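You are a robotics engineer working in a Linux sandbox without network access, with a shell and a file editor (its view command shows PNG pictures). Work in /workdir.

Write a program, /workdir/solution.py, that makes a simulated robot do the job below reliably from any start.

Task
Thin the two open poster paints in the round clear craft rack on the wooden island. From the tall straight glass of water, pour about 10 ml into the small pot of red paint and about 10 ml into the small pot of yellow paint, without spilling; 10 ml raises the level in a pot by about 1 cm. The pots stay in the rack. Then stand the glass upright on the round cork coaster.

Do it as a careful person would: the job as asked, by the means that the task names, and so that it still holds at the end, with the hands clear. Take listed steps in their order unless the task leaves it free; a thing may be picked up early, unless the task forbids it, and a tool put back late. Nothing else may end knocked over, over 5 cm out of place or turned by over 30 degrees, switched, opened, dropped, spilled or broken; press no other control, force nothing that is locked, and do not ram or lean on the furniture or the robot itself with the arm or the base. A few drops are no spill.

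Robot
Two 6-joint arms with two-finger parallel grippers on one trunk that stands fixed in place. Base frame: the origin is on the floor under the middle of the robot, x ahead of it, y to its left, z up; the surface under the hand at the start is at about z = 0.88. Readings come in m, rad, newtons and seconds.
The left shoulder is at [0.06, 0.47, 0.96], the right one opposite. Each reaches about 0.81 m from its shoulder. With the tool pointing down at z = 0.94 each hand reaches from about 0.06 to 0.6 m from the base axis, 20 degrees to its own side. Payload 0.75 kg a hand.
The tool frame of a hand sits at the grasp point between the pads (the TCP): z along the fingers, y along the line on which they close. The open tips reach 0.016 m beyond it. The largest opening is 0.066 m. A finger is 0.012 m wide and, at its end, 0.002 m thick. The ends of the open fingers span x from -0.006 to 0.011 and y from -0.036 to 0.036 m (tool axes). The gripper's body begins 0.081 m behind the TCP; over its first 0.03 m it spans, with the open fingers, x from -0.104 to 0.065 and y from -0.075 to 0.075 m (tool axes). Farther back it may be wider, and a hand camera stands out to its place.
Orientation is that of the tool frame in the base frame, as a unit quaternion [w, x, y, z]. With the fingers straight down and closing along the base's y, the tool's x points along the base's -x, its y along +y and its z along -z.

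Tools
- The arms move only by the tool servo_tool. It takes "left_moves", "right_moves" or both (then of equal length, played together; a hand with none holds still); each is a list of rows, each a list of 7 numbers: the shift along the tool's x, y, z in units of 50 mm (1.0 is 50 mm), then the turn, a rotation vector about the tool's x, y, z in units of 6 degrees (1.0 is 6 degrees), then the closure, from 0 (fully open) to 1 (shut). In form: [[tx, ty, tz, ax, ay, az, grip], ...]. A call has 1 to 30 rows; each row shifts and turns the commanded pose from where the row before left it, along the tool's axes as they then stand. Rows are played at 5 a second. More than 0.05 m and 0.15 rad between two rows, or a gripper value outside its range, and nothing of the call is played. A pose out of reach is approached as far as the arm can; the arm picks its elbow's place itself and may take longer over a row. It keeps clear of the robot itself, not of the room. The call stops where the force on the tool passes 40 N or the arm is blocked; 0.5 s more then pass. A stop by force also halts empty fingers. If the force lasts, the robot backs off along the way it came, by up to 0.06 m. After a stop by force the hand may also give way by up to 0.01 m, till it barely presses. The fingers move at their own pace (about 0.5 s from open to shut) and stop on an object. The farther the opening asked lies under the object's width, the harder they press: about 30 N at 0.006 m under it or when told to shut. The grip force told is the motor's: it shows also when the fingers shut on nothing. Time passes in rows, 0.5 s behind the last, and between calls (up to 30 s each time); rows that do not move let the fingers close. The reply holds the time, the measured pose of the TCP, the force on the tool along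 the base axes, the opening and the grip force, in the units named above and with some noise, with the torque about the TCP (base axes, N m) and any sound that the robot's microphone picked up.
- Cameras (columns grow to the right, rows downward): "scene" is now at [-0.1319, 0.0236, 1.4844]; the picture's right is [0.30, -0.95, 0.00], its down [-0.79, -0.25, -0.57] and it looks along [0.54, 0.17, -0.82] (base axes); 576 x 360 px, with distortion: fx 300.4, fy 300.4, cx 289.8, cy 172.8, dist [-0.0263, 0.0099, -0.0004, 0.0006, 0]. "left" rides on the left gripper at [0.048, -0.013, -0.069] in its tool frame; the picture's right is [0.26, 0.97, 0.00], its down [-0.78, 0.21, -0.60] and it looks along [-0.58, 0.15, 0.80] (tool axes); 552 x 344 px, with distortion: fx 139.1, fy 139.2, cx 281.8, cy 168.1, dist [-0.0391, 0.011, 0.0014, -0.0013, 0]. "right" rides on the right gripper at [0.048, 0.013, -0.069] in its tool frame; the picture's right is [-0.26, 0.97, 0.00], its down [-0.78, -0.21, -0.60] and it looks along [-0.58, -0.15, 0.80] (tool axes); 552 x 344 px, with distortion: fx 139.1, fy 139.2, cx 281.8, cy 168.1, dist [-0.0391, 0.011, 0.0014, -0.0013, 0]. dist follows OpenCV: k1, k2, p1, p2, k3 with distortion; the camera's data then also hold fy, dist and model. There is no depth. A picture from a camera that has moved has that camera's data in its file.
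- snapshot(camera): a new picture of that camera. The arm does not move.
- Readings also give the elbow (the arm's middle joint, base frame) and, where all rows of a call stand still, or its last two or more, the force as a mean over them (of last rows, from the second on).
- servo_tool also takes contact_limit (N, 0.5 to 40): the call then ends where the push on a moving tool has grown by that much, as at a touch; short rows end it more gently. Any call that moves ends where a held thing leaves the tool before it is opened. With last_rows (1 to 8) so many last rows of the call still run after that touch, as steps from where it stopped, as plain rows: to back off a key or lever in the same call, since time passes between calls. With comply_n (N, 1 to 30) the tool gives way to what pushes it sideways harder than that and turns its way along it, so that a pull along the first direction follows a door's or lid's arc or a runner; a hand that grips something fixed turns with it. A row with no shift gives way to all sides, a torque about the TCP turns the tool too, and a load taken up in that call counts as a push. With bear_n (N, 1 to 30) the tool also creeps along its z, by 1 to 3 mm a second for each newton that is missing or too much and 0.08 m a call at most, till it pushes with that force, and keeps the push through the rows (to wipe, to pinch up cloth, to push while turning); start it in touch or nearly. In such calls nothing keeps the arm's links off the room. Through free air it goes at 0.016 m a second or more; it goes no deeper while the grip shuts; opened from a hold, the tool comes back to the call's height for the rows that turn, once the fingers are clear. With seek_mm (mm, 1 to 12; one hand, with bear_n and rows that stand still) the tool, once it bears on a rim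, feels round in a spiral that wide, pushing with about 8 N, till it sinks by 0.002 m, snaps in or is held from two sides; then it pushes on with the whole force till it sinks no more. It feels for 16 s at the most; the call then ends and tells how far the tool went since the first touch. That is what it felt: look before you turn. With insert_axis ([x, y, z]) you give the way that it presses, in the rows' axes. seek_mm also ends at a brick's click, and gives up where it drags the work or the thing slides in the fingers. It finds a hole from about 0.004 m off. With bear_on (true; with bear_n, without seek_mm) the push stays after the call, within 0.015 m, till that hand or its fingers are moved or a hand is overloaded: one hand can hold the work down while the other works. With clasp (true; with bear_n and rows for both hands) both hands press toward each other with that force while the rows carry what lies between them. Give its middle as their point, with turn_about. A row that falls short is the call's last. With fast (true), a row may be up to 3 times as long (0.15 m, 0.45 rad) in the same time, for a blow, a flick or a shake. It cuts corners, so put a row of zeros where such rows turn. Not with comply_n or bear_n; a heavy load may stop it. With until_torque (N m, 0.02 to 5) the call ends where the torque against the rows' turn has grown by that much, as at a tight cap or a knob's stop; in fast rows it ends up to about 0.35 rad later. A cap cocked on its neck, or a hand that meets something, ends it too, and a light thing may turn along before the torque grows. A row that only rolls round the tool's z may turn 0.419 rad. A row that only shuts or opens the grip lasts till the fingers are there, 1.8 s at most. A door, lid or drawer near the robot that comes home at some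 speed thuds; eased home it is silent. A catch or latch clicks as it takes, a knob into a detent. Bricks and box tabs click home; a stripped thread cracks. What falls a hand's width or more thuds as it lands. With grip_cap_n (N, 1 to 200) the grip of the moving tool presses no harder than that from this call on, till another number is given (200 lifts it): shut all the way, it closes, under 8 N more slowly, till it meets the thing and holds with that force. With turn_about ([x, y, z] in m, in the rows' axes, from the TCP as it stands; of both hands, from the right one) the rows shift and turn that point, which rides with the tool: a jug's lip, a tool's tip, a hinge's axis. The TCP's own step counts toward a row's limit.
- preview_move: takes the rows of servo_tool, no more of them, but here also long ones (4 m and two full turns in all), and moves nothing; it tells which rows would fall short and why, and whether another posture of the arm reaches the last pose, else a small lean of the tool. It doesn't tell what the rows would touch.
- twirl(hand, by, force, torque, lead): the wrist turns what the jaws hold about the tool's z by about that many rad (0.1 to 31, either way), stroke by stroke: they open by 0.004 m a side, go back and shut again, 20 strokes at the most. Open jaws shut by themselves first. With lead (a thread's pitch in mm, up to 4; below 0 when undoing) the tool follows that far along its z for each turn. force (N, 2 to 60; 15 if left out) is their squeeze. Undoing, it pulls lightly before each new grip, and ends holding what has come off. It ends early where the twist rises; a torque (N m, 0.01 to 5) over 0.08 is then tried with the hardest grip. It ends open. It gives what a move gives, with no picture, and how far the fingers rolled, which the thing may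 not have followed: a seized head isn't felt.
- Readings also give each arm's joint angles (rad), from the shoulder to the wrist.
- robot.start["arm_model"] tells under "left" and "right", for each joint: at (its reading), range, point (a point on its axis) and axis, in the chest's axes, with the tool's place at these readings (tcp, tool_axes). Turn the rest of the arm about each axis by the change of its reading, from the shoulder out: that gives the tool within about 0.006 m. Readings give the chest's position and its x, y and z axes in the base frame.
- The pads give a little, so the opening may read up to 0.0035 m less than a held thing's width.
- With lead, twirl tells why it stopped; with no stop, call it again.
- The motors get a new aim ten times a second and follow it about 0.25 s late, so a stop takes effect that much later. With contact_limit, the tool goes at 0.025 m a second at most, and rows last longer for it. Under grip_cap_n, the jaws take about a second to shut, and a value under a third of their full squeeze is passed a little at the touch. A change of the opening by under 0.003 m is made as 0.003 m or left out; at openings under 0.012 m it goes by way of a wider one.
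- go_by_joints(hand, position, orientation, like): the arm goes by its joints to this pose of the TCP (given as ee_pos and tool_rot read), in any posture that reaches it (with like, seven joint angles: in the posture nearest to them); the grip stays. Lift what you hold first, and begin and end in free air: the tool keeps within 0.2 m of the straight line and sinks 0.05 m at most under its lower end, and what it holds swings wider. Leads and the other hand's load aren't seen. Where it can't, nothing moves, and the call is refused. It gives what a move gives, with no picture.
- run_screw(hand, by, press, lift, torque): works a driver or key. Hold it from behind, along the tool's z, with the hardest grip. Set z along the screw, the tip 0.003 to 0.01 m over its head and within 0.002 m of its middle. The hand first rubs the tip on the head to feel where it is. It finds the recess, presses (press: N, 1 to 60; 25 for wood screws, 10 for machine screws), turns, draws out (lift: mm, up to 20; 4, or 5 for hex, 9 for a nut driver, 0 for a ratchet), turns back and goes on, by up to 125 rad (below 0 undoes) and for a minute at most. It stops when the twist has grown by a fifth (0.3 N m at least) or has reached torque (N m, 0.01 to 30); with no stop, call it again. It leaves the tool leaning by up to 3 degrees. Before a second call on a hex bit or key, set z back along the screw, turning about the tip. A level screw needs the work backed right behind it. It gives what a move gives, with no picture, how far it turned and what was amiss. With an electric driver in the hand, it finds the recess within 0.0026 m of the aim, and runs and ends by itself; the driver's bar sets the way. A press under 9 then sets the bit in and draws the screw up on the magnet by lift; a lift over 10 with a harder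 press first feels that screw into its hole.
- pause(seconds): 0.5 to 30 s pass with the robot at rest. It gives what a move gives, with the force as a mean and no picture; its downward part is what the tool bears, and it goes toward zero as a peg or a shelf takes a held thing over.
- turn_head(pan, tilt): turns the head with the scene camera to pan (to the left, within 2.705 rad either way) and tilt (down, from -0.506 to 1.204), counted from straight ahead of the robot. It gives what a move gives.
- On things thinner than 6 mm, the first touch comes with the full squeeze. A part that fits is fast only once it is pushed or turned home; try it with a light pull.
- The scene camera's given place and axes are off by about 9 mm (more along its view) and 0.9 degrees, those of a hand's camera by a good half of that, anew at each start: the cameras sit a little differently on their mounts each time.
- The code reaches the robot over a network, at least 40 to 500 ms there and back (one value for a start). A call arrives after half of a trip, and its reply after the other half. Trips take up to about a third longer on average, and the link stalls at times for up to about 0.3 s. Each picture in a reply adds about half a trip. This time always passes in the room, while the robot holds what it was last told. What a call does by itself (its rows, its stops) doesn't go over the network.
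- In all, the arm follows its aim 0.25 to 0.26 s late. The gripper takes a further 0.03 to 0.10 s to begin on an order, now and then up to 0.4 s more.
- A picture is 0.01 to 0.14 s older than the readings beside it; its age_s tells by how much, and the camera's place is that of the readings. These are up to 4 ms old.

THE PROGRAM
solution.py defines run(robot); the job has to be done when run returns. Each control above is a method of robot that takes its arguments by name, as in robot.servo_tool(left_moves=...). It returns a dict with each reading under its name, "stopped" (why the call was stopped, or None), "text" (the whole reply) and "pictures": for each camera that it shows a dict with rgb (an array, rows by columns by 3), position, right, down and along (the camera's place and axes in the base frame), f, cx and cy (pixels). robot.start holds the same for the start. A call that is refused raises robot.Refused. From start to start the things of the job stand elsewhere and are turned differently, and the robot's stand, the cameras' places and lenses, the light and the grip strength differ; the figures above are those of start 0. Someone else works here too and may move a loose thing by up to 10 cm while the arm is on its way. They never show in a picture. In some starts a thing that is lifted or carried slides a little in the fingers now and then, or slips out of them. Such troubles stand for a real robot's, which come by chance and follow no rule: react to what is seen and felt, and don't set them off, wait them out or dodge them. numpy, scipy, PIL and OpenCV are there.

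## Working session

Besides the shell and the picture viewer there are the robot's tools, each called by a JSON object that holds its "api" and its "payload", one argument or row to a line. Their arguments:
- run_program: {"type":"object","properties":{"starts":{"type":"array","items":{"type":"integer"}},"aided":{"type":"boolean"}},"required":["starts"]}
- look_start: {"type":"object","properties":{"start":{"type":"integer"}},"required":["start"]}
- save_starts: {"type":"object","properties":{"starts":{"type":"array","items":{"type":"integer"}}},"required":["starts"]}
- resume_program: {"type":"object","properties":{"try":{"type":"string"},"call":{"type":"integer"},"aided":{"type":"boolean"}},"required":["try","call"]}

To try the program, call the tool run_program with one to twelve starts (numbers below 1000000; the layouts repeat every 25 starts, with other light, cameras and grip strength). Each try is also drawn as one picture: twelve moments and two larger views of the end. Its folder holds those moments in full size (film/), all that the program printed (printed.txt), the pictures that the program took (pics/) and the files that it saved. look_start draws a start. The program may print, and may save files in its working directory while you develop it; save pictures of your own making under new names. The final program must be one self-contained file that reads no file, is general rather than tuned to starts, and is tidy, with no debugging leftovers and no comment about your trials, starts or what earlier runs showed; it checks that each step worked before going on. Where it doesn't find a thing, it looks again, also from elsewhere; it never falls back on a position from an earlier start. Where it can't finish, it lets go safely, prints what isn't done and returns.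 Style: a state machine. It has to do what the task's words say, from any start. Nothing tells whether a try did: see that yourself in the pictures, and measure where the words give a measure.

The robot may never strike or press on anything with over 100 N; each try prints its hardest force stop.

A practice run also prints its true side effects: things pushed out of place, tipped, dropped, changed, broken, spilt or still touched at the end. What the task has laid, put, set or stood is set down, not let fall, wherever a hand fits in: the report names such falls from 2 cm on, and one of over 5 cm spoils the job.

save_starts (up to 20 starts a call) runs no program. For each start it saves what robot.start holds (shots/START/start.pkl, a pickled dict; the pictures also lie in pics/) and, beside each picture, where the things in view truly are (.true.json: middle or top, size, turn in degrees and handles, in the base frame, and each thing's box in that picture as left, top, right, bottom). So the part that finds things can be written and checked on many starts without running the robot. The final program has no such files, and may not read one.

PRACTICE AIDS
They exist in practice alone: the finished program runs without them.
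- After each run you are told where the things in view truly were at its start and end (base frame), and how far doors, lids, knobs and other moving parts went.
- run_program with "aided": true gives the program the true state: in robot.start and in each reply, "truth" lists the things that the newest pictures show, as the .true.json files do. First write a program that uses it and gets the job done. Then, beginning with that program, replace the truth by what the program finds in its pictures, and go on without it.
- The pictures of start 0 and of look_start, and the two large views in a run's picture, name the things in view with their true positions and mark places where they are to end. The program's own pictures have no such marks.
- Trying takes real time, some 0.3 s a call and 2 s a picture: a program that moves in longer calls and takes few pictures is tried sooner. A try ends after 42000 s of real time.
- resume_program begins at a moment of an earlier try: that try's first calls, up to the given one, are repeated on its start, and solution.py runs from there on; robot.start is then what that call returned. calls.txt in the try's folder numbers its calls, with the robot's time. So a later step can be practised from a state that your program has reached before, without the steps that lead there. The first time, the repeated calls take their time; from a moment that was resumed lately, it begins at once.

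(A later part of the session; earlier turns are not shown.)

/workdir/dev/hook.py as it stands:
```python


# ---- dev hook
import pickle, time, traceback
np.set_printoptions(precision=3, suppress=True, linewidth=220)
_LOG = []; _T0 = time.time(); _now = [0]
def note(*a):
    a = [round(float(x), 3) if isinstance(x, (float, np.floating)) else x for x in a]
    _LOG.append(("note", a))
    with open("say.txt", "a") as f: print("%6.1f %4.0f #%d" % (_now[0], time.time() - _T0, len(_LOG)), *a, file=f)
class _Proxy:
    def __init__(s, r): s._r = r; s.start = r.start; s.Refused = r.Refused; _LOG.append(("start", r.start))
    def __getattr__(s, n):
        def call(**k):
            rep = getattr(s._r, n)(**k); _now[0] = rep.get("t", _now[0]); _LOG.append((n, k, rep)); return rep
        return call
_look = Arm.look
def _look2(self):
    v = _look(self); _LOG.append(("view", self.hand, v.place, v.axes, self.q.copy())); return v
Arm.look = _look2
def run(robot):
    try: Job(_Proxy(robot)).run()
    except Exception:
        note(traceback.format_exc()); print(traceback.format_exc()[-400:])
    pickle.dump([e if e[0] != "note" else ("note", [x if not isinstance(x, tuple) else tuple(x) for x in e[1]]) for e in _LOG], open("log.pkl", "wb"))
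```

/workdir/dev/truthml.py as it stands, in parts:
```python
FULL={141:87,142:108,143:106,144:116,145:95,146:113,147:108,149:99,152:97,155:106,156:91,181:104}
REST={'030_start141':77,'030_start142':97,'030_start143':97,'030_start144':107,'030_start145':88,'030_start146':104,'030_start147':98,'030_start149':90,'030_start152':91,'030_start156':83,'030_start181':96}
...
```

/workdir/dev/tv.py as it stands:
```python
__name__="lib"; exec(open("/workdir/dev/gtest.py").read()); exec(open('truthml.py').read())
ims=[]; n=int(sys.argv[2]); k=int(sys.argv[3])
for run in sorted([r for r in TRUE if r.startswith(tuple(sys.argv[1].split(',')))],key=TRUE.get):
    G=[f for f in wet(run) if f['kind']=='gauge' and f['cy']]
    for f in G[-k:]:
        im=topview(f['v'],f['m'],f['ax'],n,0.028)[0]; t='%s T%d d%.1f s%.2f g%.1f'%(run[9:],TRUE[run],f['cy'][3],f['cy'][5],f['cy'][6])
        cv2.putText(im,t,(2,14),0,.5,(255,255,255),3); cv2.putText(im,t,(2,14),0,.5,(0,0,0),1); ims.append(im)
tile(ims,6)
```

{"api": "run_program", "payload": {
  "starts": [141,142,143,144,145,146,147,149,152,155,156,181],
  "aided": true
}}

```text
start 141: the program ran to its end; ended at 146 s after 73 calls; force stops 0; side effects: highball tipped; spilled 76 ml or g; highball is still touched; something was spilt; picture: runs/033_start141/film.png
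truly, at the start (base frame, m): tall glass middle [0.36, -0.232, 0.955], turned -8.0 degrees; poster paint pot middle [0.432, 0.108, 0.92], turned -90.0 degrees; poster paint pot middle [0.447, -0.03, 0.92], turned -90.0 degrees; coaster middle [0.714, -0.278, 0.883], turned -136.0 degrees; paint pot lid middle [0.35, 0.31, 0.886], turned -90.0 degrees; art brush middle [0.519, -0.067, 0.967], turned -90.0 degrees; paint pot lid middle [0.423, 0.013, 0.951], turned -90.0 degrees; wooden craft stick middle [0.497, -0.023, 0.983], turned -90.0 degrees; paint pot lid middle [0.35, 0.25, 0.886], turned -90.0 degrees; wooden craft stick middle [0.508, -0.024, 0.983], turned -90.0 degrees; wooden craft stick middle [0.519, -0.025, 0.984], turned -90.0 degrees; wooden craft stick middle [0.53, -0.025, 0.984], turned -90.0 degrees; poster paint pot middle [0.423, 0.013, 0.92], turned -90.0 degrees; paint pot lid middle [0.464, 0.03, 0.951], turned -90.0 degrees; paint pot lid middle [0.416, 0.06, 0.951], turned -90.0 degrees; poster paint pot middle [0.464, 0.03, 0.92], turned -90.0 degrees
truly, at the end (base frame, m): tall glass middle [0.444, -0.495, 1.19], turned 173.0 degrees; poster paint pot middle [0.432, 0.108, 0.92], turned -90.0 degrees; poster paint pot middle [0.447, -0.03, 0.92], turned -90.0 degrees; coaster middle [0.714, -0.278, 0.883], turned -136.0 degrees; paint pot lid middle [0.35, 0.31, 0.886], turned -90.0 degrees; paint pot lid middle [0.35, 0.25, 0.886], turned -90.0 degrees; glue cap middle [0.518, 0.138, 1.029], turned -90.0 degrees
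experiment 141 yellow False 10.0
aim: the glass slid in the fingers
The yellow paint has got about 10.5 ml.
tilt 122

start 142: the program ran to its end; ended at 144 s after 62 calls; force stops 0; side effects: highball tipped; spilled 97 ml or g; highball is still touched; something was spilt; picture: runs/033_start142/film.png
truly, at the start (base frame, m): tall glass middle [0.349, -0.183, 0.955], turned 106.0 degrees; poster paint pot middle [0.374, 0.215, 0.92], turned 1.0 degrees; poster paint pot middle [0.36, 0.07, 0.92], turned -90.0 degrees; coaster middle [0.5, -0.088, 0.883], turned -95.0 degrees; paint pot lid middle [0.329, 0.16, 0.951], turned -90.0 degrees; paint pot lid middle [0.336, 0.113, 0.951], turned -90.0 degrees; glue cap middle [0.437, 0.17, 1.029], turned -90.0 degrees; paint pot lid middle [0.378, 0.13, 0.951], turned -90.0 degrees; wooden craft stick middle [0.41, 0.077, 0.983], turned -90.0 degrees; glue cap middle [0.431, 0.238, 1.029], turned -90.0 degrees; wooden craft stick middle [0.421, 0.076, 0.983], turned -90.0 degrees; glue cap middle [0.467, 0.131, 1.023], turned -90.0 degrees; wooden craft stick middle [0.432, 0.075, 0.984], turned -90.0 degrees; poster paint pot middle [0.329, 0.16, 0.92], turned -90.0 degrees; poster paint pot middle [0.336, 0.113, 0.92], turned -90.0 degrees; art brush middle [0.432, 0.033, 0.967], turned -90.0 degrees
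truly, at the end (base frame, m): tall glass middle [0.443, -0.499, 1.186], turned 49.0 degrees; poster paint pot middle [0.374, 0.215, 0.92], turned 1.0 degrees; poster paint pot middle [0.36, 0.07, 0.92], turned -90.0 degrees; coaster middle [0.5, -0.088, 0.883], turned -95.0 degrees; glue cap middle [0.431, 0.238, 1.029], turned -90.0 degrees; paint pot lid middle [0.35, 0.41, 0.886], turned -90.0 degrees; paint pot lid middle [0.35, 0.35, 0.886], turned -90.0 degrees; glue cap middle [0.437, 0.17, 1.029], turned -90.0 degrees; craft glue bottle middle [0.431, 0.238, 0.954], turned -90.0 degrees; glue cap middle [0.467, 0.131, 1.023], turned -90.0 degrees; paint pot lid middle [0.329, 0.16, 0.951], turned -90.0 degrees; tacky glue bottle middle [0.437, 0.17, 0.956], turned -90.0 degrees
experiment 142 yellow False 10.0
The yellow paint has got about 10.0 ml.
tilt 117

start 143: the program ran to its end; ended at 141 s after 74 calls; force stops 0; side effects: highball tipped; spilled 97 ml or g; highball is still touched; something was spilt; picture: runs/033_start143/film.png
truly, at the start (base frame, m): tall glass middle [0.361, -0.31, 0.955], turned 104.0 degrees; poster paint pot middle [0.378, 0.015, 0.92], turned -90.0 degrees; poster paint pot middle [0.393, -0.123, 0.92], turned -90.0 degrees; coaster middle [0.6, -0.347, 0.883], turned -179.0 degrees; art brush middle [0.465, -0.16, 0.967], turned -90.0 degrees; wooden craft stick middle [0.443, -0.116, 0.983], turned -90.0 degrees; wooden craft stick middle [0.454, -0.117, 0.983], turned -90.0 degrees; wooden craft stick middle [0.465, -0.118, 0.984], turned -90.0 degrees; wooden craft stick middle [0.476, -0.118, 0.984], turned -90.0 degrees; paint pot lid middle [0.369, -0.08, 0.951], turned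 -90.0 degrees; paint pot lid middle [0.41, -0.063, 0.951], turned -90.0 degrees; poster paint pot middle [0.369, -0.08, 0.92], turned -90.0 degrees; paint pot lid middle [0.35, 0.31, 0.886], turned -90.0 degrees; glue cap middle [0.5, -0.062, 1.023], turned -90.0 degrees; paint pot lid middle [0.362, -0.033, 0.951], turned -90.0 degrees; green pencil middle [0.51, -0.1, 0.971], turned -90.0 degrees
truly, at the end (base frame, m): tall glass middle [0.442, -0.454, 1.202], turned 161.0 degrees; poster paint pot middle [0.378, 0.015, 0.92], turned -90.0 degrees; poster paint pot middle [0.393, -0.123, 0.92], turned -90.0 degrees; coaster middle [0.6, -0.347, 0.883], turned -179.0 degrees; art brush middle [0.465, -0.16, 0.967], turned -90.0 degrees; paint pot lid middle [0.35, 0.31, 0.886], turned -90.0 degrees; wooden craft stick middle [0.465, -0.117, 0.984], turned -90.0 degrees; wooden craft stick middle [0.454, -0.117, 0.983], turned -90.0 degrees; wooden craft stick middle [0.476, -0.118, 0.984], turned -90.0 degrees; wooden craft stick middle [0.443, -0.116, 0.982], turned -90.0 degrees; paint pot lid middle [0.35, 0.25, 0.886], turned -90.0 degrees; green pencil middle [0.524, -0.105, 0.968], turned -90.0 degrees; green pencil middle [0.51, -0.1, 0.971], turned -90.0 degrees; glue cap middle [0.5, -0.062, 1.023], turned -90.0 degrees; champagne flute middle [0.798, -0.269, 1.023], turned -90.0 degrees
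truly, parts that move: craft turntable turns from 0 (shut) to 360 (open) degrees: -0 at the start, -0 to -0 on the way, -0 at the end
experiment 143 red False 10.0
The red paint has got about 10.3 ml.
tilt 135

start 144: the program ran to its end; ended at 139 s after 71 calls; force stops 0; side effects: highball tipped; spilled 104 ml or g; highball is still touched; something was spilt; picture: runs/033_start144/film.png
truly, at the start (base frame, m): tall glass middle [0.362, -0.16, 0.955], turned 89.0 degrees; poster paint pot middle [0.438, 0.058, 0.92], turned -90.0 degrees; poster paint pot middle [0.453, -0.08, 0.92], turned -90.0 degrees; coaster middle [0.63, -0.269, 0.883], turned -96.0 degrees; paint pot lid middle [0.429, -0.037, 0.951], turned -90.0 degrees; wooden craft stick middle [0.503, -0.073, 0.983], turned -90.0 degrees; art brush middle [0.525, -0.117, 0.967], turned -90.0 degrees; wooden craft stick middle [0.514, -0.074, 0.983], turned -90.0 degrees; wooden craft stick middle [0.525, -0.075, 0.984], turned -90.0 degrees; paint pot lid middle [0.422, 0.01, 0.951], turned -90.0 degrees; poster paint pot middle [0.429, -0.037, 0.92], turned -90.0 degrees; paint pot lid middle [0.47, -0.02, 0.951], turned -90.0 degrees; wooden craft stick middle [0.536, -0.075, 0.984], turned -90.0 degrees; poster paint pot middle [0.422, 0.01, 0.92], turned -90.0 degrees; poster paint pot middle [0.47, -0.02, 0.92], turned -90.0 degrees; glue cap middle [0.53, 0.02, 1.029], turned -90.0 degrees
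truly, at the end (base frame, m): tall glass middle [0.443, -0.451, 1.195], turned -176.0 degrees; poster paint pot middle [0.438, 0.058, 0.92], turned -90.0 degrees; poster paint pot middle [0.453, -0.08, 0.92], turned -90.0 degrees; coaster middle [0.63, -0.269, 0.883], turned -96.0 degrees; art brush middle [0.525, -0.117, 0.967], turned -90.0 degrees; paint pot lid middle [0.3, 0.26, 0.886], turned -90.0 degrees; wooden craft stick middle [0.503, -0.073, 0.982], turned -90.0 degrees; wooden craft stick middle [0.514, -0.074, 0.983], turned -90.0 degrees; wooden craft stick middle [0.525, -0.075, 0.984], turned -90.0 degrees
truly, parts that move: craft turntable turns from 0 (shut) to 360 (open) degrees: -0 at the start, -0 to -0 on the way, -0 at the end
experiment 144 red False 10.0
The red paint has got about 12.7 ml.
tilt 123

start 145: the program ran to its end; ended at 168 s after 74 calls; force stops 0; side effects: highball tipped; spilled 83 ml or g; highball is still touched; something was spilt; picture: runs/033_start145/film.png
truly, at the start (base frame, m): tall glass middle [0.345, -0.248, 0.955], turned -131.0 degrees; poster paint pot middle [0.378, 0.039, 0.92], turned -90.0 degrees; poster paint pot middle [0.393, -0.099, 0.92], turned -90.0 degrees; coaster middle [0.617, -0.313, 0.883], turned 11.0 degrees; art brush middle [0.465, -0.136, 0.967], turned -90.0 degrees; wooden craft stick middle [0.443, -0.092, 0.983], turned -90.0 degrees; wooden craft stick middle [0.454, -0.093, 0.983], turned -90.0 degrees; wooden craft stick middle [0.465, -0.094, 0.984], turned -90.0 degrees; wooden craft stick middle [0.476, -0.094, 0.984], turned -90.0 degrees; paint pot lid middle [0.35, 0.31, 0.886], turned -90.0 degrees; paint pot lid middle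 [0.369, -0.056, 0.951], turned -90.0 degrees; paint pot lid middle [0.41, -0.039, 0.951], turned -90.0 degrees; poster paint pot middle [0.369, -0.056, 0.92], turned -90.0 degrees; paint pot lid middle [0.35, 0.25, 0.886], turned -90.0 degrees; green pencil middle [0.51, -0.076, 0.971], turned -90.0 degrees; glue cap middle [0.5, -0.038, 1.023], turned -90.0 degrees
truly, at the end (base frame, m): tall glass middle [0.44, -0.468, 1.198], turned 63.0 degrees; poster paint pot middle [0.378, 0.039, 0.92], turned -90.0 degrees; poster paint pot middle [0.393, -0.099, 0.92], turned -90.0 degrees; coaster middle [0.617, -0.313, 0.883], turned 11.0 degrees; art brush middle [0.465, -0.136, 0.967], turned -90.0 degrees; paint pot lid middle [0.35, 0.31, 0.886], turned -90.0 degrees; paint pot lid middle [0.35, 0.25, 0.886], turned -90.0 degrees; wooden craft stick middle [0.454, -0.093, 0.983], turned -90.0 degrees; wooden craft stick middle [0.465, -0.093, 0.984], turned -90.0 degrees; wooden craft stick middle [0.443, -0.092, 0.982], turned -90.0 degrees; wooden craft stick middle [0.476, -0.094, 0.984], turned -90.0 degrees
truly, parts that move: craft turntable turns from 0 (shut) to 360 (open) degrees: -0 at the start, -0 to -0 on the way, -0 at the end
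experiment 145 red False 10.0
The red paint has got about 10.1 ml.
tilt 135

start 146: the program ran to its end; ended at 147 s after 66 calls; force stops 0; side effects: highball tipped; spilled 105 ml or g; highball is still touched; something was spilt; picture: runs/033_start146/film.png
truly, at the start (base frame, m): tall glass middle [0.494, -0.047, 0.955], turned -68.0 degrees; poster paint pot middle [0.328, 0.208, 0.92], turned -90.0 degrees; poster paint pot middle [0.343, 0.07, 0.92], turned -90.0 degrees; coaster middle [0.499, -0.172, 0.883], turned 44.0 degrees; paint pot lid middle [0.319, 0.113, 0.951], turned -90.0 degrees; paint pot lid middle [0.312, 0.16, 0.951], turned -90.0 degrees; glue cap middle [0.42, 0.17, 1.029], turned -90.0 degrees; wooden craft stick middle [0.393, 0.077, 0.983], turned -90.0 degrees; paint pot lid middle [0.36, 0.13, 0.951], turned -90.0 degrees; wooden craft stick middle [0.404, 0.076, 0.983], turned -90.0 degrees; glue cap middle [0.414, 0.238, 1.029], turned -90.0 degrees; glue cap middle [0.45, 0.131, 1.023], turned -90.0 degrees; wooden craft stick middle [0.415, 0.075, 0.984], turned -90.0 degrees; wooden craft stick middle [0.426, 0.075, 0.984], turned -90.0 degrees; poster paint pot middle [0.319, 0.113, 0.92], turned -90.0 degrees; poster paint pot middle [0.312, 0.16, 0.92], turned -90.0 degrees
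truly, at the end (base frame, m): tall glass middle [0.446, -0.478, 1.184], turned -162.0 degrees; poster paint pot middle [0.328, 0.208, 0.92], turned -90.0 degrees; poster paint pot middle [0.343, 0.07, 0.92], turned -90.0 degrees; coaster middle [0.499, -0.172, 0.883], turned 44.0 degrees; glue cap middle [0.414, 0.238, 1.029], turned -90.0 degrees; paint pot lid middle [0.35, 0.41, 0.886], turned -90.0 degrees; paint pot lid middle [0.35, 0.35, 0.886], turned -90.0 degrees; glue cap middle [0.42, 0.17, 1.029], turned -90.0 degrees; craft glue bottle middle [0.414, 0.238, 0.954], turned -90.0 degrees; glue cap middle [0.45, 0.131, 1.023], turned -90.0 degrees; tacky glue bottle middle [0.42, 0.17, 0.956], turned -90.0 degrees; paint pot lid middle [0.312, 0.16, 0.951], turned -90.0 degrees
truly, parts that move: craft turntable turns from 0 (shut) to 360 (open) degrees: -0 at the start, -0 to -0 on the way, -0 at the end
experiment 146 yellow False 10.0
The yellow paint has got about 9.3 ml.
tilt 120

start 147: the program ran to its end; ended at 145 s after 69 calls; force stops 0; side effects: highball tipped; spilled 100 ml or g; highball is still touched; something was spilt; picture: runs/033_start147/film.png
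truly, at the start (base frame, m): tall glass middle [0.309, -0.003, 0.955], turned 34.0 degrees; poster paint pot middle [0.241, 0.258, 0.92], turned -90.0 degrees; poster paint pot middle [0.256, 0.12, 0.92], turned -90.0 degrees; coaster middle [0.402, -0.189, 0.883], turned 122.0 degrees; wooden craft stick middle [0.306, 0.127, 0.983], turned -90.0 degrees; glue cap middle [0.333, 0.22, 1.029], turned -90.0 degrees; wooden craft stick middle [0.317, 0.126, 0.983], turned -90.0 degrees; glue cap middle [0.363, 0.181, 1.023], turned -90.0 degrees; wooden craft stick middle [0.328, 0.125, 0.984], turned -90.0 degrees; wooden craft stick middle [0.339, 0.125, 0.984], turned -90.0 degrees; art brush middle [0.328, 0.083, 0.967], turned -90.0 degrees; paint pot lid middle [0.232, 0.163, 0.951], turned -90.0 degrees; paint pot lid middle [0.274, 0.18, 0.951], turned -90.0 degrees; paint pot lid middle [0.225, 0.21, 0.951], turned -90.0 degrees; glue cap middle [0.327, 0.288, 1.029], turned -90.0 degrees; green pencil middle [0.373, 0.143, 0.971], turned -90.0 degrees
truly, at the end (base frame, m): tall glass middle [0.453, -0.496, 1.193], turned 78.0 degrees; poster paint pot middle [0.241, 0.258, 0.92], turned -90.0 degrees; poster paint pot middle [0.256, 0.12, 0.92], turned -90.0 degrees; coaster middle [0.402, -0.189, 0.883], turned 122.0 degrees; glue cap middle [0.327, 0.288, 1.029], turned -90.0 degrees; glue cap middle [0.333, 0.22, 1.029], turned -90.0 degrees; craft glue bottle middle [0.327, 0.288, 0.954], turned -90.0 degrees; paint pot lid middle [0.35, 0.46, 0.886], turned -90.0 degrees; paint pot lid middle [0.35, 0.4, 0.886], turned -90.0 degrees; glue cap middle [0.363, 0.181, 1.023], turned -90.0 degrees; tacky glue bottle middle [0.333, 0.22, 0.956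], turned -90.0 degrees; paint pot lid middle [0.225, 0.21, 0.951], turned -90.0 degrees; paper glue bottle middle [0.363, 0.181, 0.953], turned -90.0 degrees; paint pot lid middle [0.274, 0.18, 0.951], turned -90.0 degrees; craft turntable middle [0.347, 0.194, 0.928], turned to -0.0 degrees (shut 0.0, open 360.0); green pencil middle [0.373, 0.143, 0.971], turned -90.0 degrees
truly, parts that move: craft turntable turns from 0 (shut) to 360 (open) degrees: -0 at the start, -0 to -0 on the way, -0 at the end
experiment 147 yellow False 10.0
The yellow paint has got about 9.2 ml.
tilt 119

start 149: the program ran to its end; ended at 390 s after 193 calls; force stops 0; side effects: highball tipped; spilled 91 ml or g; highball is still touched; something was spilt; picture: runs/033_start149/film.png
truly, at the start (base frame, m): tall glass middle [0.441, -0.027, 0.955], turned 92.0 degrees; poster paint pot middle [0.486, 0.269, 0.92], turned -82.0 degrees; poster paint pot middle [0.474, 0.12, 0.92], turned -90.0 degrees; coaster middle [0.469, -0.15, 0.883], turned 43.0 degrees; paint pot lid middle [0.443, 0.21, 0.951], turned -90.0 degrees; paint pot lid middle [0.45, 0.163, 0.951], turned -90.0 degrees; poster paint pot middle [0.443, 0.21, 0.92], turned -90.0 degrees; paint pot lid middle [0.491, 0.18, 0.951], turned -90.0 degrees; poster paint pot middle [0.45, 0.163, 0.92], turned -90.0 degrees; glue cap middle [0.551, 0.22, 1.029], turned -90.0 degrees; wooden craft stick middle [0.524, 0.127, 0.983], turned -90.0 degrees; glue cap middle [0.545, 0.288, 1.029], turned -90.0 degrees; wooden craft stick middle [0.535, 0.126, 0.983], turned -90.0 degrees; poster paint pot middle [0.491, 0.18, 0.92], turned -90.0 degrees; wooden craft stick middle [0.546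, 0.125, 0.984], turned -90.0 degrees; glue cap middle [0.581, 0.181, 1.023], turned -90.0 degrees
truly, at the end (base frame, m): tall glass middle [-0.145, 0.822, 1.188], turned 29.0 degrees; poster paint pot middle [0.486, 0.269, 0.92], turned -82.0 degrees; poster paint pot middle [0.474, 0.12, 0.92], turned -90.0 degrees; coaster middle [0.469, -0.15, 0.883], turned 43.0 degrees
experiment 149 yellow False 10.0
The glass slid in the fingers and is put back.
take: the left arm was stopped: stopped in row 8 (left hand): the held thing left the tool; the commanded pose is now the measured one
recover: the glass is not in the fingers
The glass slid in the fingers and is put back.
take: the left arm was stopped: stopped in row 8 (left hand): the held thing left the tool; the commanded pose is now the measured one
recover: the glass is not in the fingers
The yellow paint has got about 9.5 ml.
tilt 122

start 152: the program ran to its end; ended at 144 s after 74 calls; force stops 0; side effects: highball tipped; spilled 84 ml or g; highball is still touched; something was spilt; picture: runs/033_start152/film.png
truly, at the start (base frame, m): tall glass middle [0.389, 0.021, 0.955], turned -131.0 degrees; poster paint pot middle [0.414, 0.268, 0.92], turned 80.0 degrees; poster paint pot middle [0.412, 0.12, 0.92], turned -90.0 degrees; coaster middle [0.584, -0.081, 0.883], turned -68.0 degrees; paint pot lid middle [0.381, 0.21, 0.951], turned -90.0 degrees; paint pot lid middle [0.388, 0.163, 0.951], turned -90.0 degrees; glue cap middle [0.483, 0.288, 1.029], turned -90.0 degrees; glue cap middle [0.489, 0.22, 1.029], turned -90.0 degrees; paint pot lid middle [0.429, 0.18, 0.951], turned -90.0 degrees; poster paint pot middle [0.381, 0.21, 0.92], turned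 -90.0 degrees; poster paint pot middle [0.388, 0.163, 0.92], turned -90.0 degrees; wooden craft stick middle [0.462, 0.127, 0.983], turned -90.0 degrees; wooden craft stick middle [0.473, 0.126, 0.983], turned -90.0 degrees; glue cap middle [0.519, 0.181, 1.023], turned -90.0 degrees; poster paint pot middle [0.429, 0.18, 0.92], turned -90.0 degrees; wooden craft stick middle [0.484, 0.125, 0.984], turned -90.0 degrees
truly, at the end (base frame, m): tall glass middle [0.441, -0.477, 1.181], turned -100.0 degrees; poster paint pot middle [0.414, 0.268, 0.92], turned 80.0 degrees; poster paint pot middle [0.412, 0.12, 0.92], turned -90.0 degrees; coaster middle [0.584, -0.081, 0.883], turned -68.0 degrees; glue cap middle [0.483, 0.288, 1.029], turned -90.0 degrees; glue cap middle [0.489, 0.22, 1.029], turned -90.0 degrees; paint pot lid middle [0.45, 0.46, 0.886], turned -90.0 degrees; paint pot lid middle [0.45, 0.4, 0.886], turned -90.0 degrees; craft glue bottle middle [0.483, 0.288, 0.954], turned -90.0 degrees; paint pot lid middle [0.381, 0.21, 0.951], turned -90.0 degrees; glue cap middle [0.519, 0.181, 1.023], turned -90.0 degrees; tacky glue bottle middle [0.489, 0.22, 0.956], turned -90.0 degrees; paint pot lid middle [0.429, 0.18, 0.951], turned -90.0 degrees; poster paint pot middle [0.381, 0.21, 0.92], turned -90.0 degrees; paint pot lid middle [0.388, 0.163, 0.951], turned -90.0 degrees; wooden craft stick middle [0.462, 0.127, 0.982], turned -90.0 degrees
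truly, parts that move: craft turntable turns from 0 (shut) to 360 (open) degrees: -0 at the start, -0 to -0 on the way, -0 at the end
experiment 152 yellow False 10.0
The yellow paint has got about 10.7 ml.
tilt 122

start 155: the program ran to its end; ended at 158 s after 66 calls; force stops 0; side effects: highball tipped; spilled 96 ml or g; highball is still touched; something was spilt; picture: runs/033_start155/film.png
truly, at the start (base frame, m): tall glass middle [0.327, -0.089, 0.955], turned -71.0 degrees; poster paint pot middle [0.378, 0.169, 0.92], turned -90.0 degrees; poster paint pot middle [0.393, 0.031, 0.92], turned -90.0 degrees; coaster middle [0.586, -0.15, 0.883], turned -67.0 degrees; paint pot lid middle [0.362, 0.121, 0.951], turned -90.0 degrees; paint pot lid middle [0.369, 0.074, 0.951], turned -90.0 degrees; glue cap middle [0.47, 0.131, 1.029], turned -90.0 degrees; paint pot lid middle [0.411, 0.091, 0.951], turned -90.0 degrees; glue cap middle [0.464, 0.199, 1.029], turned -90.0 degrees; poster paint pot middle [0.362, 0.121, 0.92], turned -90.0 degrees; wooden craft stick middle [0.443, 0.038, 0.983], turned -90.0 degrees; poster paint pot middle [0.369, 0.074, 0.92], turned -90.0 degrees; wooden craft stick middle [0.454, 0.037, 0.983], turned -90.0 degrees; glue cap middle [0.5, 0.092, 1.023], turned -90.0 degrees; wooden craft stick middle [0.465, 0.036, 0.984], turned -90.0 degrees; poster paint pot middle [0.411, 0.091, 0.92], turned -90.0 degrees
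truly, at the end (base frame, m): tall glass middle [0.232, 0.788, 1.192], turned 69.0 degrees; poster paint pot middle [0.378, 0.169, 0.92], turned -90.0 degrees; poster paint pot middle [0.393, 0.031, 0.92], turned -90.0 degrees; coaster middle [0.586, -0.15, 0.883], turned -67.0 degrees; paint pot lid middle [0.35, 0.51, 0.886], turned -90.0 degrees
truly, parts that move: craft turntable turns from 0 (shut) to 360 (open) degrees: -0 at the start, -0 to -0 on the way, -0 at the end
experiment 155 red False 10.0
The red paint has got about 10.1 ml.
tilt 134

start 156: the program ran to its end; ended at 328 s after 182 calls; force stops 0; side effects: highball tipped; spilled 79 ml or g; highball is still touched; something was spilt; picture: runs/033_start156/film.png
truly, at the start (base frame, m): tall glass middle [0.591, -0.107, 0.955], turned -136.0 degrees; poster paint pot middle [0.45, 0.158, 0.92], turned -90.0 degrees; poster paint pot middle [0.465, 0.02, 0.92], turned -90.0 degrees; coaster middle [0.546, -0.25, 0.883], turned 37.0 degrees; paint pot lid middle [0.434, 0.11, 0.951], turned -90.0 degrees; paint pot lid middle [0.441, 0.063, 0.951], turned -90.0 degrees; poster paint pot middle [0.434, 0.11, 0.92], turned -90.0 degrees; paint pot lid middle [0.483, 0.08, 0.951], turned -90.0 degrees; poster paint pot middle [0.441, 0.063, 0.92], turned -90.0 degrees; glue cap middle [0.542, 0.12, 1.029], turned -90.0 degrees; glue cap middle [0.536, 0.188, 1.029], turned -90.0 degrees; wooden craft stick middle [0.515, 0.027, 0.983], turned -90.0 degrees; wooden craft stick middle [0.526, 0.026, 0.983], turned -90.0 degrees; poster paint pot middle [0.483, 0.08, 0.92], turned -90.0 degrees; wooden craft stick middle [0.537, 0.025, 0.984], turned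 -90.0 degrees; glue cap middle [0.572, 0.081, 1.023], turned -90.0 degrees
truly, at the end (base frame, m): tall glass middle [0.234, 0.784, 1.189], turned 108.0 degrees; poster paint pot middle [0.45, 0.158, 0.92], turned -90.0 degrees; poster paint pot middle [0.465, 0.02, 0.92], turned -90.0 degrees; coaster middle [0.546, -0.25, 0.883], turned 37.0 degrees
truly, parts that move: craft turntable turns from 0 (shut) to 360 (open) degrees: -0 at the start, -0 to -0 on the way, -0 at the end
experiment 156 red False 10.0
stand_aside: the place for the glass is too near the table's edge
take: the glass may have been moved
The red paint has got about 9.3 ml.
tilt 134

start 181: the program ran to its end; ended at 294 s after 168 calls; force stops 0; side effects: highball tipped; spilled 97 ml or g; highball is still touched; something was spilt; picture: runs/033_start181/film.png
truly, at the start (base frame, m): tall glass middle [0.591, -0.107, 0.955], turned -136.0 degrees; poster paint pot middle [0.45, 0.158, 0.92], turned -90.0 degrees; poster paint pot middle [0.465, 0.02, 0.92], turned -90.0 degrees; coaster middle [0.546, -0.25, 0.883], turned 37.0 degrees; paint pot lid middle [0.434, 0.11, 0.951], turned -90.0 degrees; paint pot lid middle [0.441, 0.063, 0.951], turned -90.0 degrees; poster paint pot middle [0.434, 0.11, 0.92], turned -90.0 degrees; paint pot lid middle [0.482, 0.08, 0.951], turned -90.0 degrees; poster paint pot middle [0.441, 0.063, 0.92], turned -90.0 degrees; glue cap middle [0.542, 0.12, 1.029], turned -90.0 degrees; glue cap middle [0.536, 0.188, 1.029], turned -90.0 degrees; wooden craft stick middle [0.515, 0.027, 0.983], turned -90.0 degrees; poster paint pot middle [0.482, 0.08, 0.92], turned -90.0 degrees; wooden craft stick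 middle [0.526, 0.026, 0.983], turned -90.0 degrees; wooden craft stick middle [0.537, 0.025, 0.984], turned -90.0 degrees; glue cap middle [0.572, 0.081, 1.023], turned -90.0 degrees
truly, at the end (base frame, m): tall glass middle [0.234, 0.786, 1.184], turned 126.0 degrees; poster paint pot middle [0.45, 0.158, 0.92], turned -90.0 degrees; poster paint pot middle [0.465, 0.02, 0.92], turned -90.0 degrees; coaster middle [0.546, -0.25, 0.883], turned 37.0 degrees
truly, parts that move: craft turntable turns from 0 (shut) to 360 (open) degrees: -0 at the start, -0 to -0 on the way, -0 at the end
experiment 181 red False 10.0
stand_aside: the place for the glass is too near the table's edge
stand_aside: the place for the glass is too near the table's edge
The red paint has got about 9.1 ml.
tilt 134
```

```bash
cd /workdir; ls; ls dev; ls dev/src; wc -l dev/src/*.py dev/pour_wet.txt; cat dev/build.py; cat dev/truthml.py
```

```text
dev
pics
runs
shots
solution.py
start0
an14.py
an14b.py
b1.py
b2.py
b3.py
band.py
band2.py
baretest.py
build.py
co1.py
co2.py
co3.py
co4.py
coframes.pkl
contact.py
corks.pkl
cotest.py
crop.py
ctest.py
ctest2.py
ctest3.py
ctest4.py
cyc.py
dk.py
dsim.py
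dsim2.py
dsim3.py
dsim4.py
dump.py
e1.py
e10.py
e11.py
e12.py
e13.py
e2.py
e3.py
e4.py
e5.py
e6.py
e7.py
e8.py
e9.py
edge.py
em.pkl
em.py
em2.pkl
em2.py
emv.py
emv2.py
ev.py
explore.py
fing.py
fing2.py
force.py
force2.py
fov.py
fr14.pkl
fr14b.pkl
g2.py
gdbg.py
gfalse.py
gfit.py
gl1.py
gsheet.py
gtest.py
gtune.py
gv.py
gv2.py
gw.py
hook.py
hs.py
last.py
layouts.py
ld.py
lib.py
lib0.py
lib1.py
m0.png
m1.png
m2.png
mkexp.py
mkres.py
mkseq.py
mkseq3.py
mont.py
nframes.py
nopour.py
ov.py
ovf.py
pa.py
pe.py
pf.py
pf2.py
plantest.py
potfit.pkl
potfit.py
pots.py
potset.pkl
potset.py
pour_dry.txt
pour_wet.txt
pr.py
prof.pkl
prof.py
pshow.py
ptest.py
ptest2.py
py_.py
rackov.py
rackov2.py
rackov3.py
reg.py
reg2.py
reg3.py
reg4.py
rel.py
relmap.py
rep3.py
rep4.py
rimfit.py
s.png
s1.png
s2.png
scan.py
scenes.pkl
scenetest.py
seq1.py
seq2.pkl
seq3.pkl
seqs.pkl
seqs.py
sheet.py
show.py
sights.pkl
sq.py
sq2.py
src
src_ctx10
src_ctx11
src_ctx12
src_ctx7
src_ctx8
src_ctx9
stest.py
sub.py
sv.py
t1.py
t2.py
t3.py
t4.py
tab.py
takes.pkl
takes.py
tk.py
top.py
tq.py
truthml.py
tv.py
vis0.py
vis1.py
wetframes.pkl
wframes.py
why.py
why2.py
wl.pkl
wl1.py
wl2.py
wl3.py
wl4.py
wshow.py
wtest.py
x_low.py
x_res.py
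z.png
zoom.py
10_base.py
20_kin.py
30_vision.py
32_close.py
40_plan.py
45_dose.py
50_arm.py
60_job.py
  105 dev/src/10_base.py
   70 dev/src/20_kin.py
  190 dev/src/30_vision.py
  282 dev/src/32_close.py
  260 dev/src/40_plan.py
   97 dev/src/45_dose.py
  136 dev/src/50_arm.py
  578 dev/src/60_job.py
   34 dev/pour_wet.txt
 1752 total
import sys,glob,re
mode=sys.argv[1]
s=''.join(open(f).read() for f in sorted(glob.glob('/workdir/dev/src/*.py')))
s=s.replace('POUR_STATE\n',open('/workdir/dev/pour_dry.txt' if mode=='dry' else '/workdir/dev/pour_wet.txt').read())
if mode=='final': s=re.sub(r'^ *note\(.*\n','',s,flags=re.M)
else: s+=open('/workdir/dev/hook.py').read()
for f in sys.argv[2:]: s+=open(f).read()
open('/workdir/solution.py','w').write(s); compile(s,'solution.py','exec'); print(s.count('\n'),'lines')
FULL={141:87,142:108,143:106,144:116,145:95,146:113,147:108,149:99,152:97,155:106,156:91,181:104}
REST={'030_start141':77,'030_start142':97,'030_start143':97,'030_start144':107,'030_start145':88,'030_start146':104,'030_start147':98,'030_start149':90,'030_start152':91,'030_start156':83,'030_start181':96}
REST.update({'031_start%d'%k:v for k,v in {141:73,142:94,143:92,144:102,146:99,147:96,149:85,152:86,155:95,156:79,181:90}.items()})
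REST.update({'032_start%d'%k:v for k,v in {141:76,142:97,143:98,144:104,145:85,146:104,147:96,149:90,152:86,155:100,156:84,181:96}.items()})
TRUE={r:FULL[int(r[9:])]-v for r,v in REST.items()}
```

```bash
cd /workdir/dev; cat src/45_dose.py; cat pour_wet.txt
```

```text
# ---------------------------------------------------------------- dosing, in millilitres and millimetres

DOSE, PORTION, LEAST_PORTION, OVERSHOOT = 10.0, 2.3, 1.0, 0.6
ML_PER_MM, TILT_PER_ML = 1.05, 0.14 * DEG
REST_TILT, LAST_PEAK = 66.5 * DEG, 86 * DEG
STEP_WHEN_DRY, STEP_WHEN_HIDDEN = 1.8 * DEG, 0.5 * DEG
GUESSES = 8000


def bell(x, width):
    return np.exp(-0.5 * (x / width) ** 2) / (2.5 * width)


def edge_fit(depth, room, spread, lost_at):
    """How well a reading of the dark band's end fits a liquid that stands `room` under the mouth.

    Once the pot's neck hides the liquid's edge a false one shows, and from a room of `lost_at` on none at all.
    """
    lost = np.interp(room, [lost_at - 1, lost_at + 1], [0.85, 0.005])
    if depth is None:
        return lost
    true, false = bell(1e3 * depth - room, spread), bell(1e3 * depth - np.maximum(room + 1.5, 4.4), 1.4)
    return (1 - lost) * (true + np.interp(room, [2.5, 5.5], [0.95, 0.05]) * (false - true)) + 0.003


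class Dose:
    """How much water a pot has got, and how far to tip the glass for the next portion.

    A trickle scatters in drops, so the water goes in short gushes: the glass is tipped to a peak
    and straight back. A gush grows with how far the peak lies beyond the tilt at which the glass
    begins to run. That tilt is unknown, and the pot's neck hides the last third of the rise, so
    many guesses are carried along and those that fit the pictures are kept (a particle filter).
    """

    def __init__(self, dry):
        self.dry, self.peak, self.rng = dry, 70.5 * DEG, np.random.default_rng(0)
        self.span = 2.7 * DEG * np.exp(self.noise(0.3))
        self.onset = (78 + self.noise(3.2)) * DEG - self.span
        self.shade_gone_at = 12.2 + self.noise(0.8)
        self.amounts = np.zeros(GUESSES)

    def noise(self, width):
        return width * self.rng.normal(size=GUESSES)

    def given(self):
        return self.amounts.mean()

    def enough(self):
        return self.given() > DOSE - LEAST_PORTION

    def over(self):
        return self.enough() or self.peak > LAST_PEAK

    def portions(self, peak):
        beyond = np.maximum(peak - self.onset - TILT_PER_ML * self.amounts, 0)
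        return PORTION * (beyond / self.span) ** 1.8

    def unsettle(self, angle):
        """The glass has been moved, so its tilt is known less well than before."""
        self.onset = self.onset + self.noise(angle)

    def read(self, level):
        """Keeps the guesses that fit a reading.

        Clouded water hides the wall up to the level. Clear water looks lighter than the bare paint
        did, a thin layer of it reads too high, and the wall shows through it and pales only by degrees.
        """
        amounts, dry = self.amounts, self.dry
        room = 1e3 * dry.depth - amounts / ML_PER_MM
        bent = np.interp(amounts, [0, 0.3, 5], [0, -0.35, 0.3])
        seen_through = np.clip(0.105 * (self.shade_gone_at - amounts), 0, 0.33 + 0.5 * dry.shade)
        clear = edge_fit(level.depth, room + bent, np.where(amounts < 0.1, 0.3, 0.6), -1.0)
        clear = clear * (bell(level.shade - seen_through, 0.04 + 0.1 * seen_through) + 0.05)
        clouded = edge_fit(level.depth, room - 0.2, 0.5, 1.9) * (bell(level.shade - 0.075 * np.maximum(room - 3, 0), 0.04) + 0.05)
        clearness = np.interp(level.surface - dry.surface + 2 * level.unevenness, [0.12, 0.22], [0.01, 0.99])
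        fit = clouded + clearness * (clear - clouded)
        kept = self.rng.choice(GUESSES, GUESSES, p=fit / fit.sum())
        self.span, self.onset, self.shade_gone_at, self.amounts = (
            guesses[kept] for guesses in (self.span, self.onset, self.shade_gone_at, amounts))

    def next_peak(self):
        """The greatest tilt that is expected to give no more than the next portion, and is unlikely to give much more."""
        missing = DOSE - self.given()
        wanted = missing / np.ceil(missing / PORTION)
        peak = self.peak + np.interp(self.given(), [0.5, 6], [STEP_WHEN_DRY, STEP_WHEN_HIDDEN])
        while self.portions(peak).mean() > wanted or np.percentile(self.portions(peak), 90) > wanted + OVERSHOOT:
            peak -= 0.1 * DEG
        return max(peak, REST_TILT + DEG)

    def tip(self, peak):
        """Counts the gush of a peak, and returns the tilts that make it, one for each row."""
        self.peak = peak
        self.unsettle(np.where(self.rng.random(GUESSES) < 0.04, 1.2, 0.2) * DEG)
        self.amounts = self.amounts + self.portions(peak + self.noise(0.3 * DEG)) * np.exp(self.noise(0.2))
        return np.r_[np.arange(peak, REST_TILT, -2.1 * DEG)[::-1], np.arange(peak, REST_TILT, -6 * DEG), REST_TILT]


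    def read_level(self):
        """With the glass rolled back, reads how much water the pot has got and decides whether it needs more."""
        colour, hold = self.to_thin[0], self.hold
        dose = self.doses.get(colour)
        view = self.past_glass(self.check_hold())
        if not slid(hold, self.hold):
            self.hold = hold
        elif dose:
            dose.unsettle(DEG)
        self.mouth, _, seen = fit_pot(view, colour, self.mouth, self.pot_up)
        note("gauge", self.mouth * 1e3, self.pot_up[:2] / DEG, seen)
        level = read_wall(view, self.mouth, self.pot_up)
        if seen < POT_KEPT or level is None or dose is None and (level.depth or 0) < 0.007:
            raise Trouble(f"the level in the {colour} pot does not show")
        dose = self.doses.setdefault(colour, Dose(level))
        dose.read(level)
        note("cycle", colour, dose.peak / DEG, (level.depth or 0) * 1e3, dose.amounts.std(), level.shade, dose.given(), dose.onset.mean() / DEG, tilt_of(self.hold, self.arm.axes, self.pot_up) / DEG, self.lip_miss(self.mouth) * 1e3)
        if dose.over():
            self.rise()
            return self.choose
        return self.pour

    def pour(self):
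        """Tips one portion into the pot, after bringing the lip back over it if the arm has sagged or the glass slid."""
        arm, colour = self.arm, self.to_thin[0]
        dose, miss = self.doses[colour], self.lip_miss(self.mouth)
        if norm(miss) > 0.01 or not fit_to_pour(self.hold):
            raise Trouble(f"the lip is no longer over the {colour} pot")
        if norm(miss[:2]) > 0.003 or not -0.003 < miss[2] < 0.004:
            arm.settle(arm.place - miss, arm.axes, tries=2)
            arm.relax()
            dose.unsettle(0.3 * DEG)
        arm.roll(roll_for(self.hold, arm.aimed_axes(), dose.tip(dose.next_peak()), self.pot_up))
        return self.read_level
```

```bash
cd /workdir/dev; python build.py final; cat >> truthml.py <<'E'

REST.update({'033_start%d'%k:v for k,v in {141:76,142:97,143:97,144:104,145:83,146:105,147:100,149:91,152:84,155:96,156:79,181:97}.items()})
TRUE={r:FULL[int(r[9:])]-v for r,v in REST.items()}
E
python tv.py 033 240 3; cat mkseq3.py rep3.py rep4.py
```

```text
1722 lines
__name__="lib"; exec(open("/workdir/dev/gtest.py").read()); exec(open('truthml.py').read())
OVER={'031_start%d'%k for k in (141,142,143,144,145,146)}
out=[]
for d in sorted(glob.glob('/workdir/runs/0*/say.txt')):
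    run=d.split('/')[-2]
    if run[:3]<'026' or 'cycle' not in open(d).read(): continue
    L=load(run); last={}; prev=cur=None
    for i,e in enumerate(L,1):
        if e[0]=='note' and e[1][0]=='STATE': prev,cur=cur,e[1][1]
        last[i]=prev
    G=[f for f in wet(run) if f['kind']=='gauge' and f['cy']]
    for c in('red','yellow'):
        st=[dict(peak=f['cy'][2],gush=last[f['i']]=='pour',level=(lambda l:l and tuple(l))(read_wall(f['v'],f['m'],f['ax'])),est=f['cy'][6]) for f in G if f['cy'][1]==c]
        if st: out.append(dict(run=run,colour=c,steps=st,T=None if run in OVER else TRUE.get(run)))
pickle.dump(out,open('seq3.pkl','wb')); print(len(out),'hidden',sum(t['level'] is None for s in out for t in s['steps']))
exec(open('/workdir/dev/ld.py').read())
SEQ=pickle.load(open('seq3.pkl','rb'))
def replay(seq):
    st=seq['steps']; D=Dose(Level(*st[0]['level'])); est=[]
    for k,t in enumerate(st):
        if k and t['gush']: D.tip(t['peak']*DEG)
        elif k: D.unsettle(1.5*DEG)
        if t['level']: D.read(Level(*t['level']))
        est.append(D.given())
    return est,D
if sys.argv[0].endswith('rep3.py'):
    R=[]
    for seq in SEQ:
        if seq['T']:
            est,D=replay(seq); R.append((seq['T'],est[-1],D.amounts.std(),seq['colour']=='red'))
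            if abs(seq['T']-est[-1])>1.3: print(seq['run'],seq['colour'],seq['T'],np.round(est[3:],1))
    R=np.array(R); e=R[:,0]-R[:,1]; k=R[:,0]<14
    print(len(R),'bias %.2f sd %.2f own %.2f red %.2f yellow %.2f; without overflows %.2f %.2f'%(e.mean(),e.std(),R[:,2].mean(),e[R[:,3]>0].mean(),e[R[:,3]==0].mean(),e[k].mean(),e[k].std()))
exec(open('rep3.py').read())
for seq in SEQ:
    if seq['run'][:3]+'/'+seq['run'][9:]+seq['colour'][0] in sys.argv[1:]:
        est,D=replay(seq); d0=Level(*seq['steps'][0]['level']); print(seq['run'],seq['colour'],seq['T'],'dry %.1f %.2f'%(d0.depth*1e3,d0.shade))
        for t,e in list(zip(seq['steps'],est))[2:]:
            l=Level(*t['level']); print('   %.1f d%.1f sh%.2f surf%.2f low%.2f -> %.1f'%(t['peak'],(l.depth or 0)*1e3,l.shade,l.surface-d0.surface,l.unevenness,e))
```

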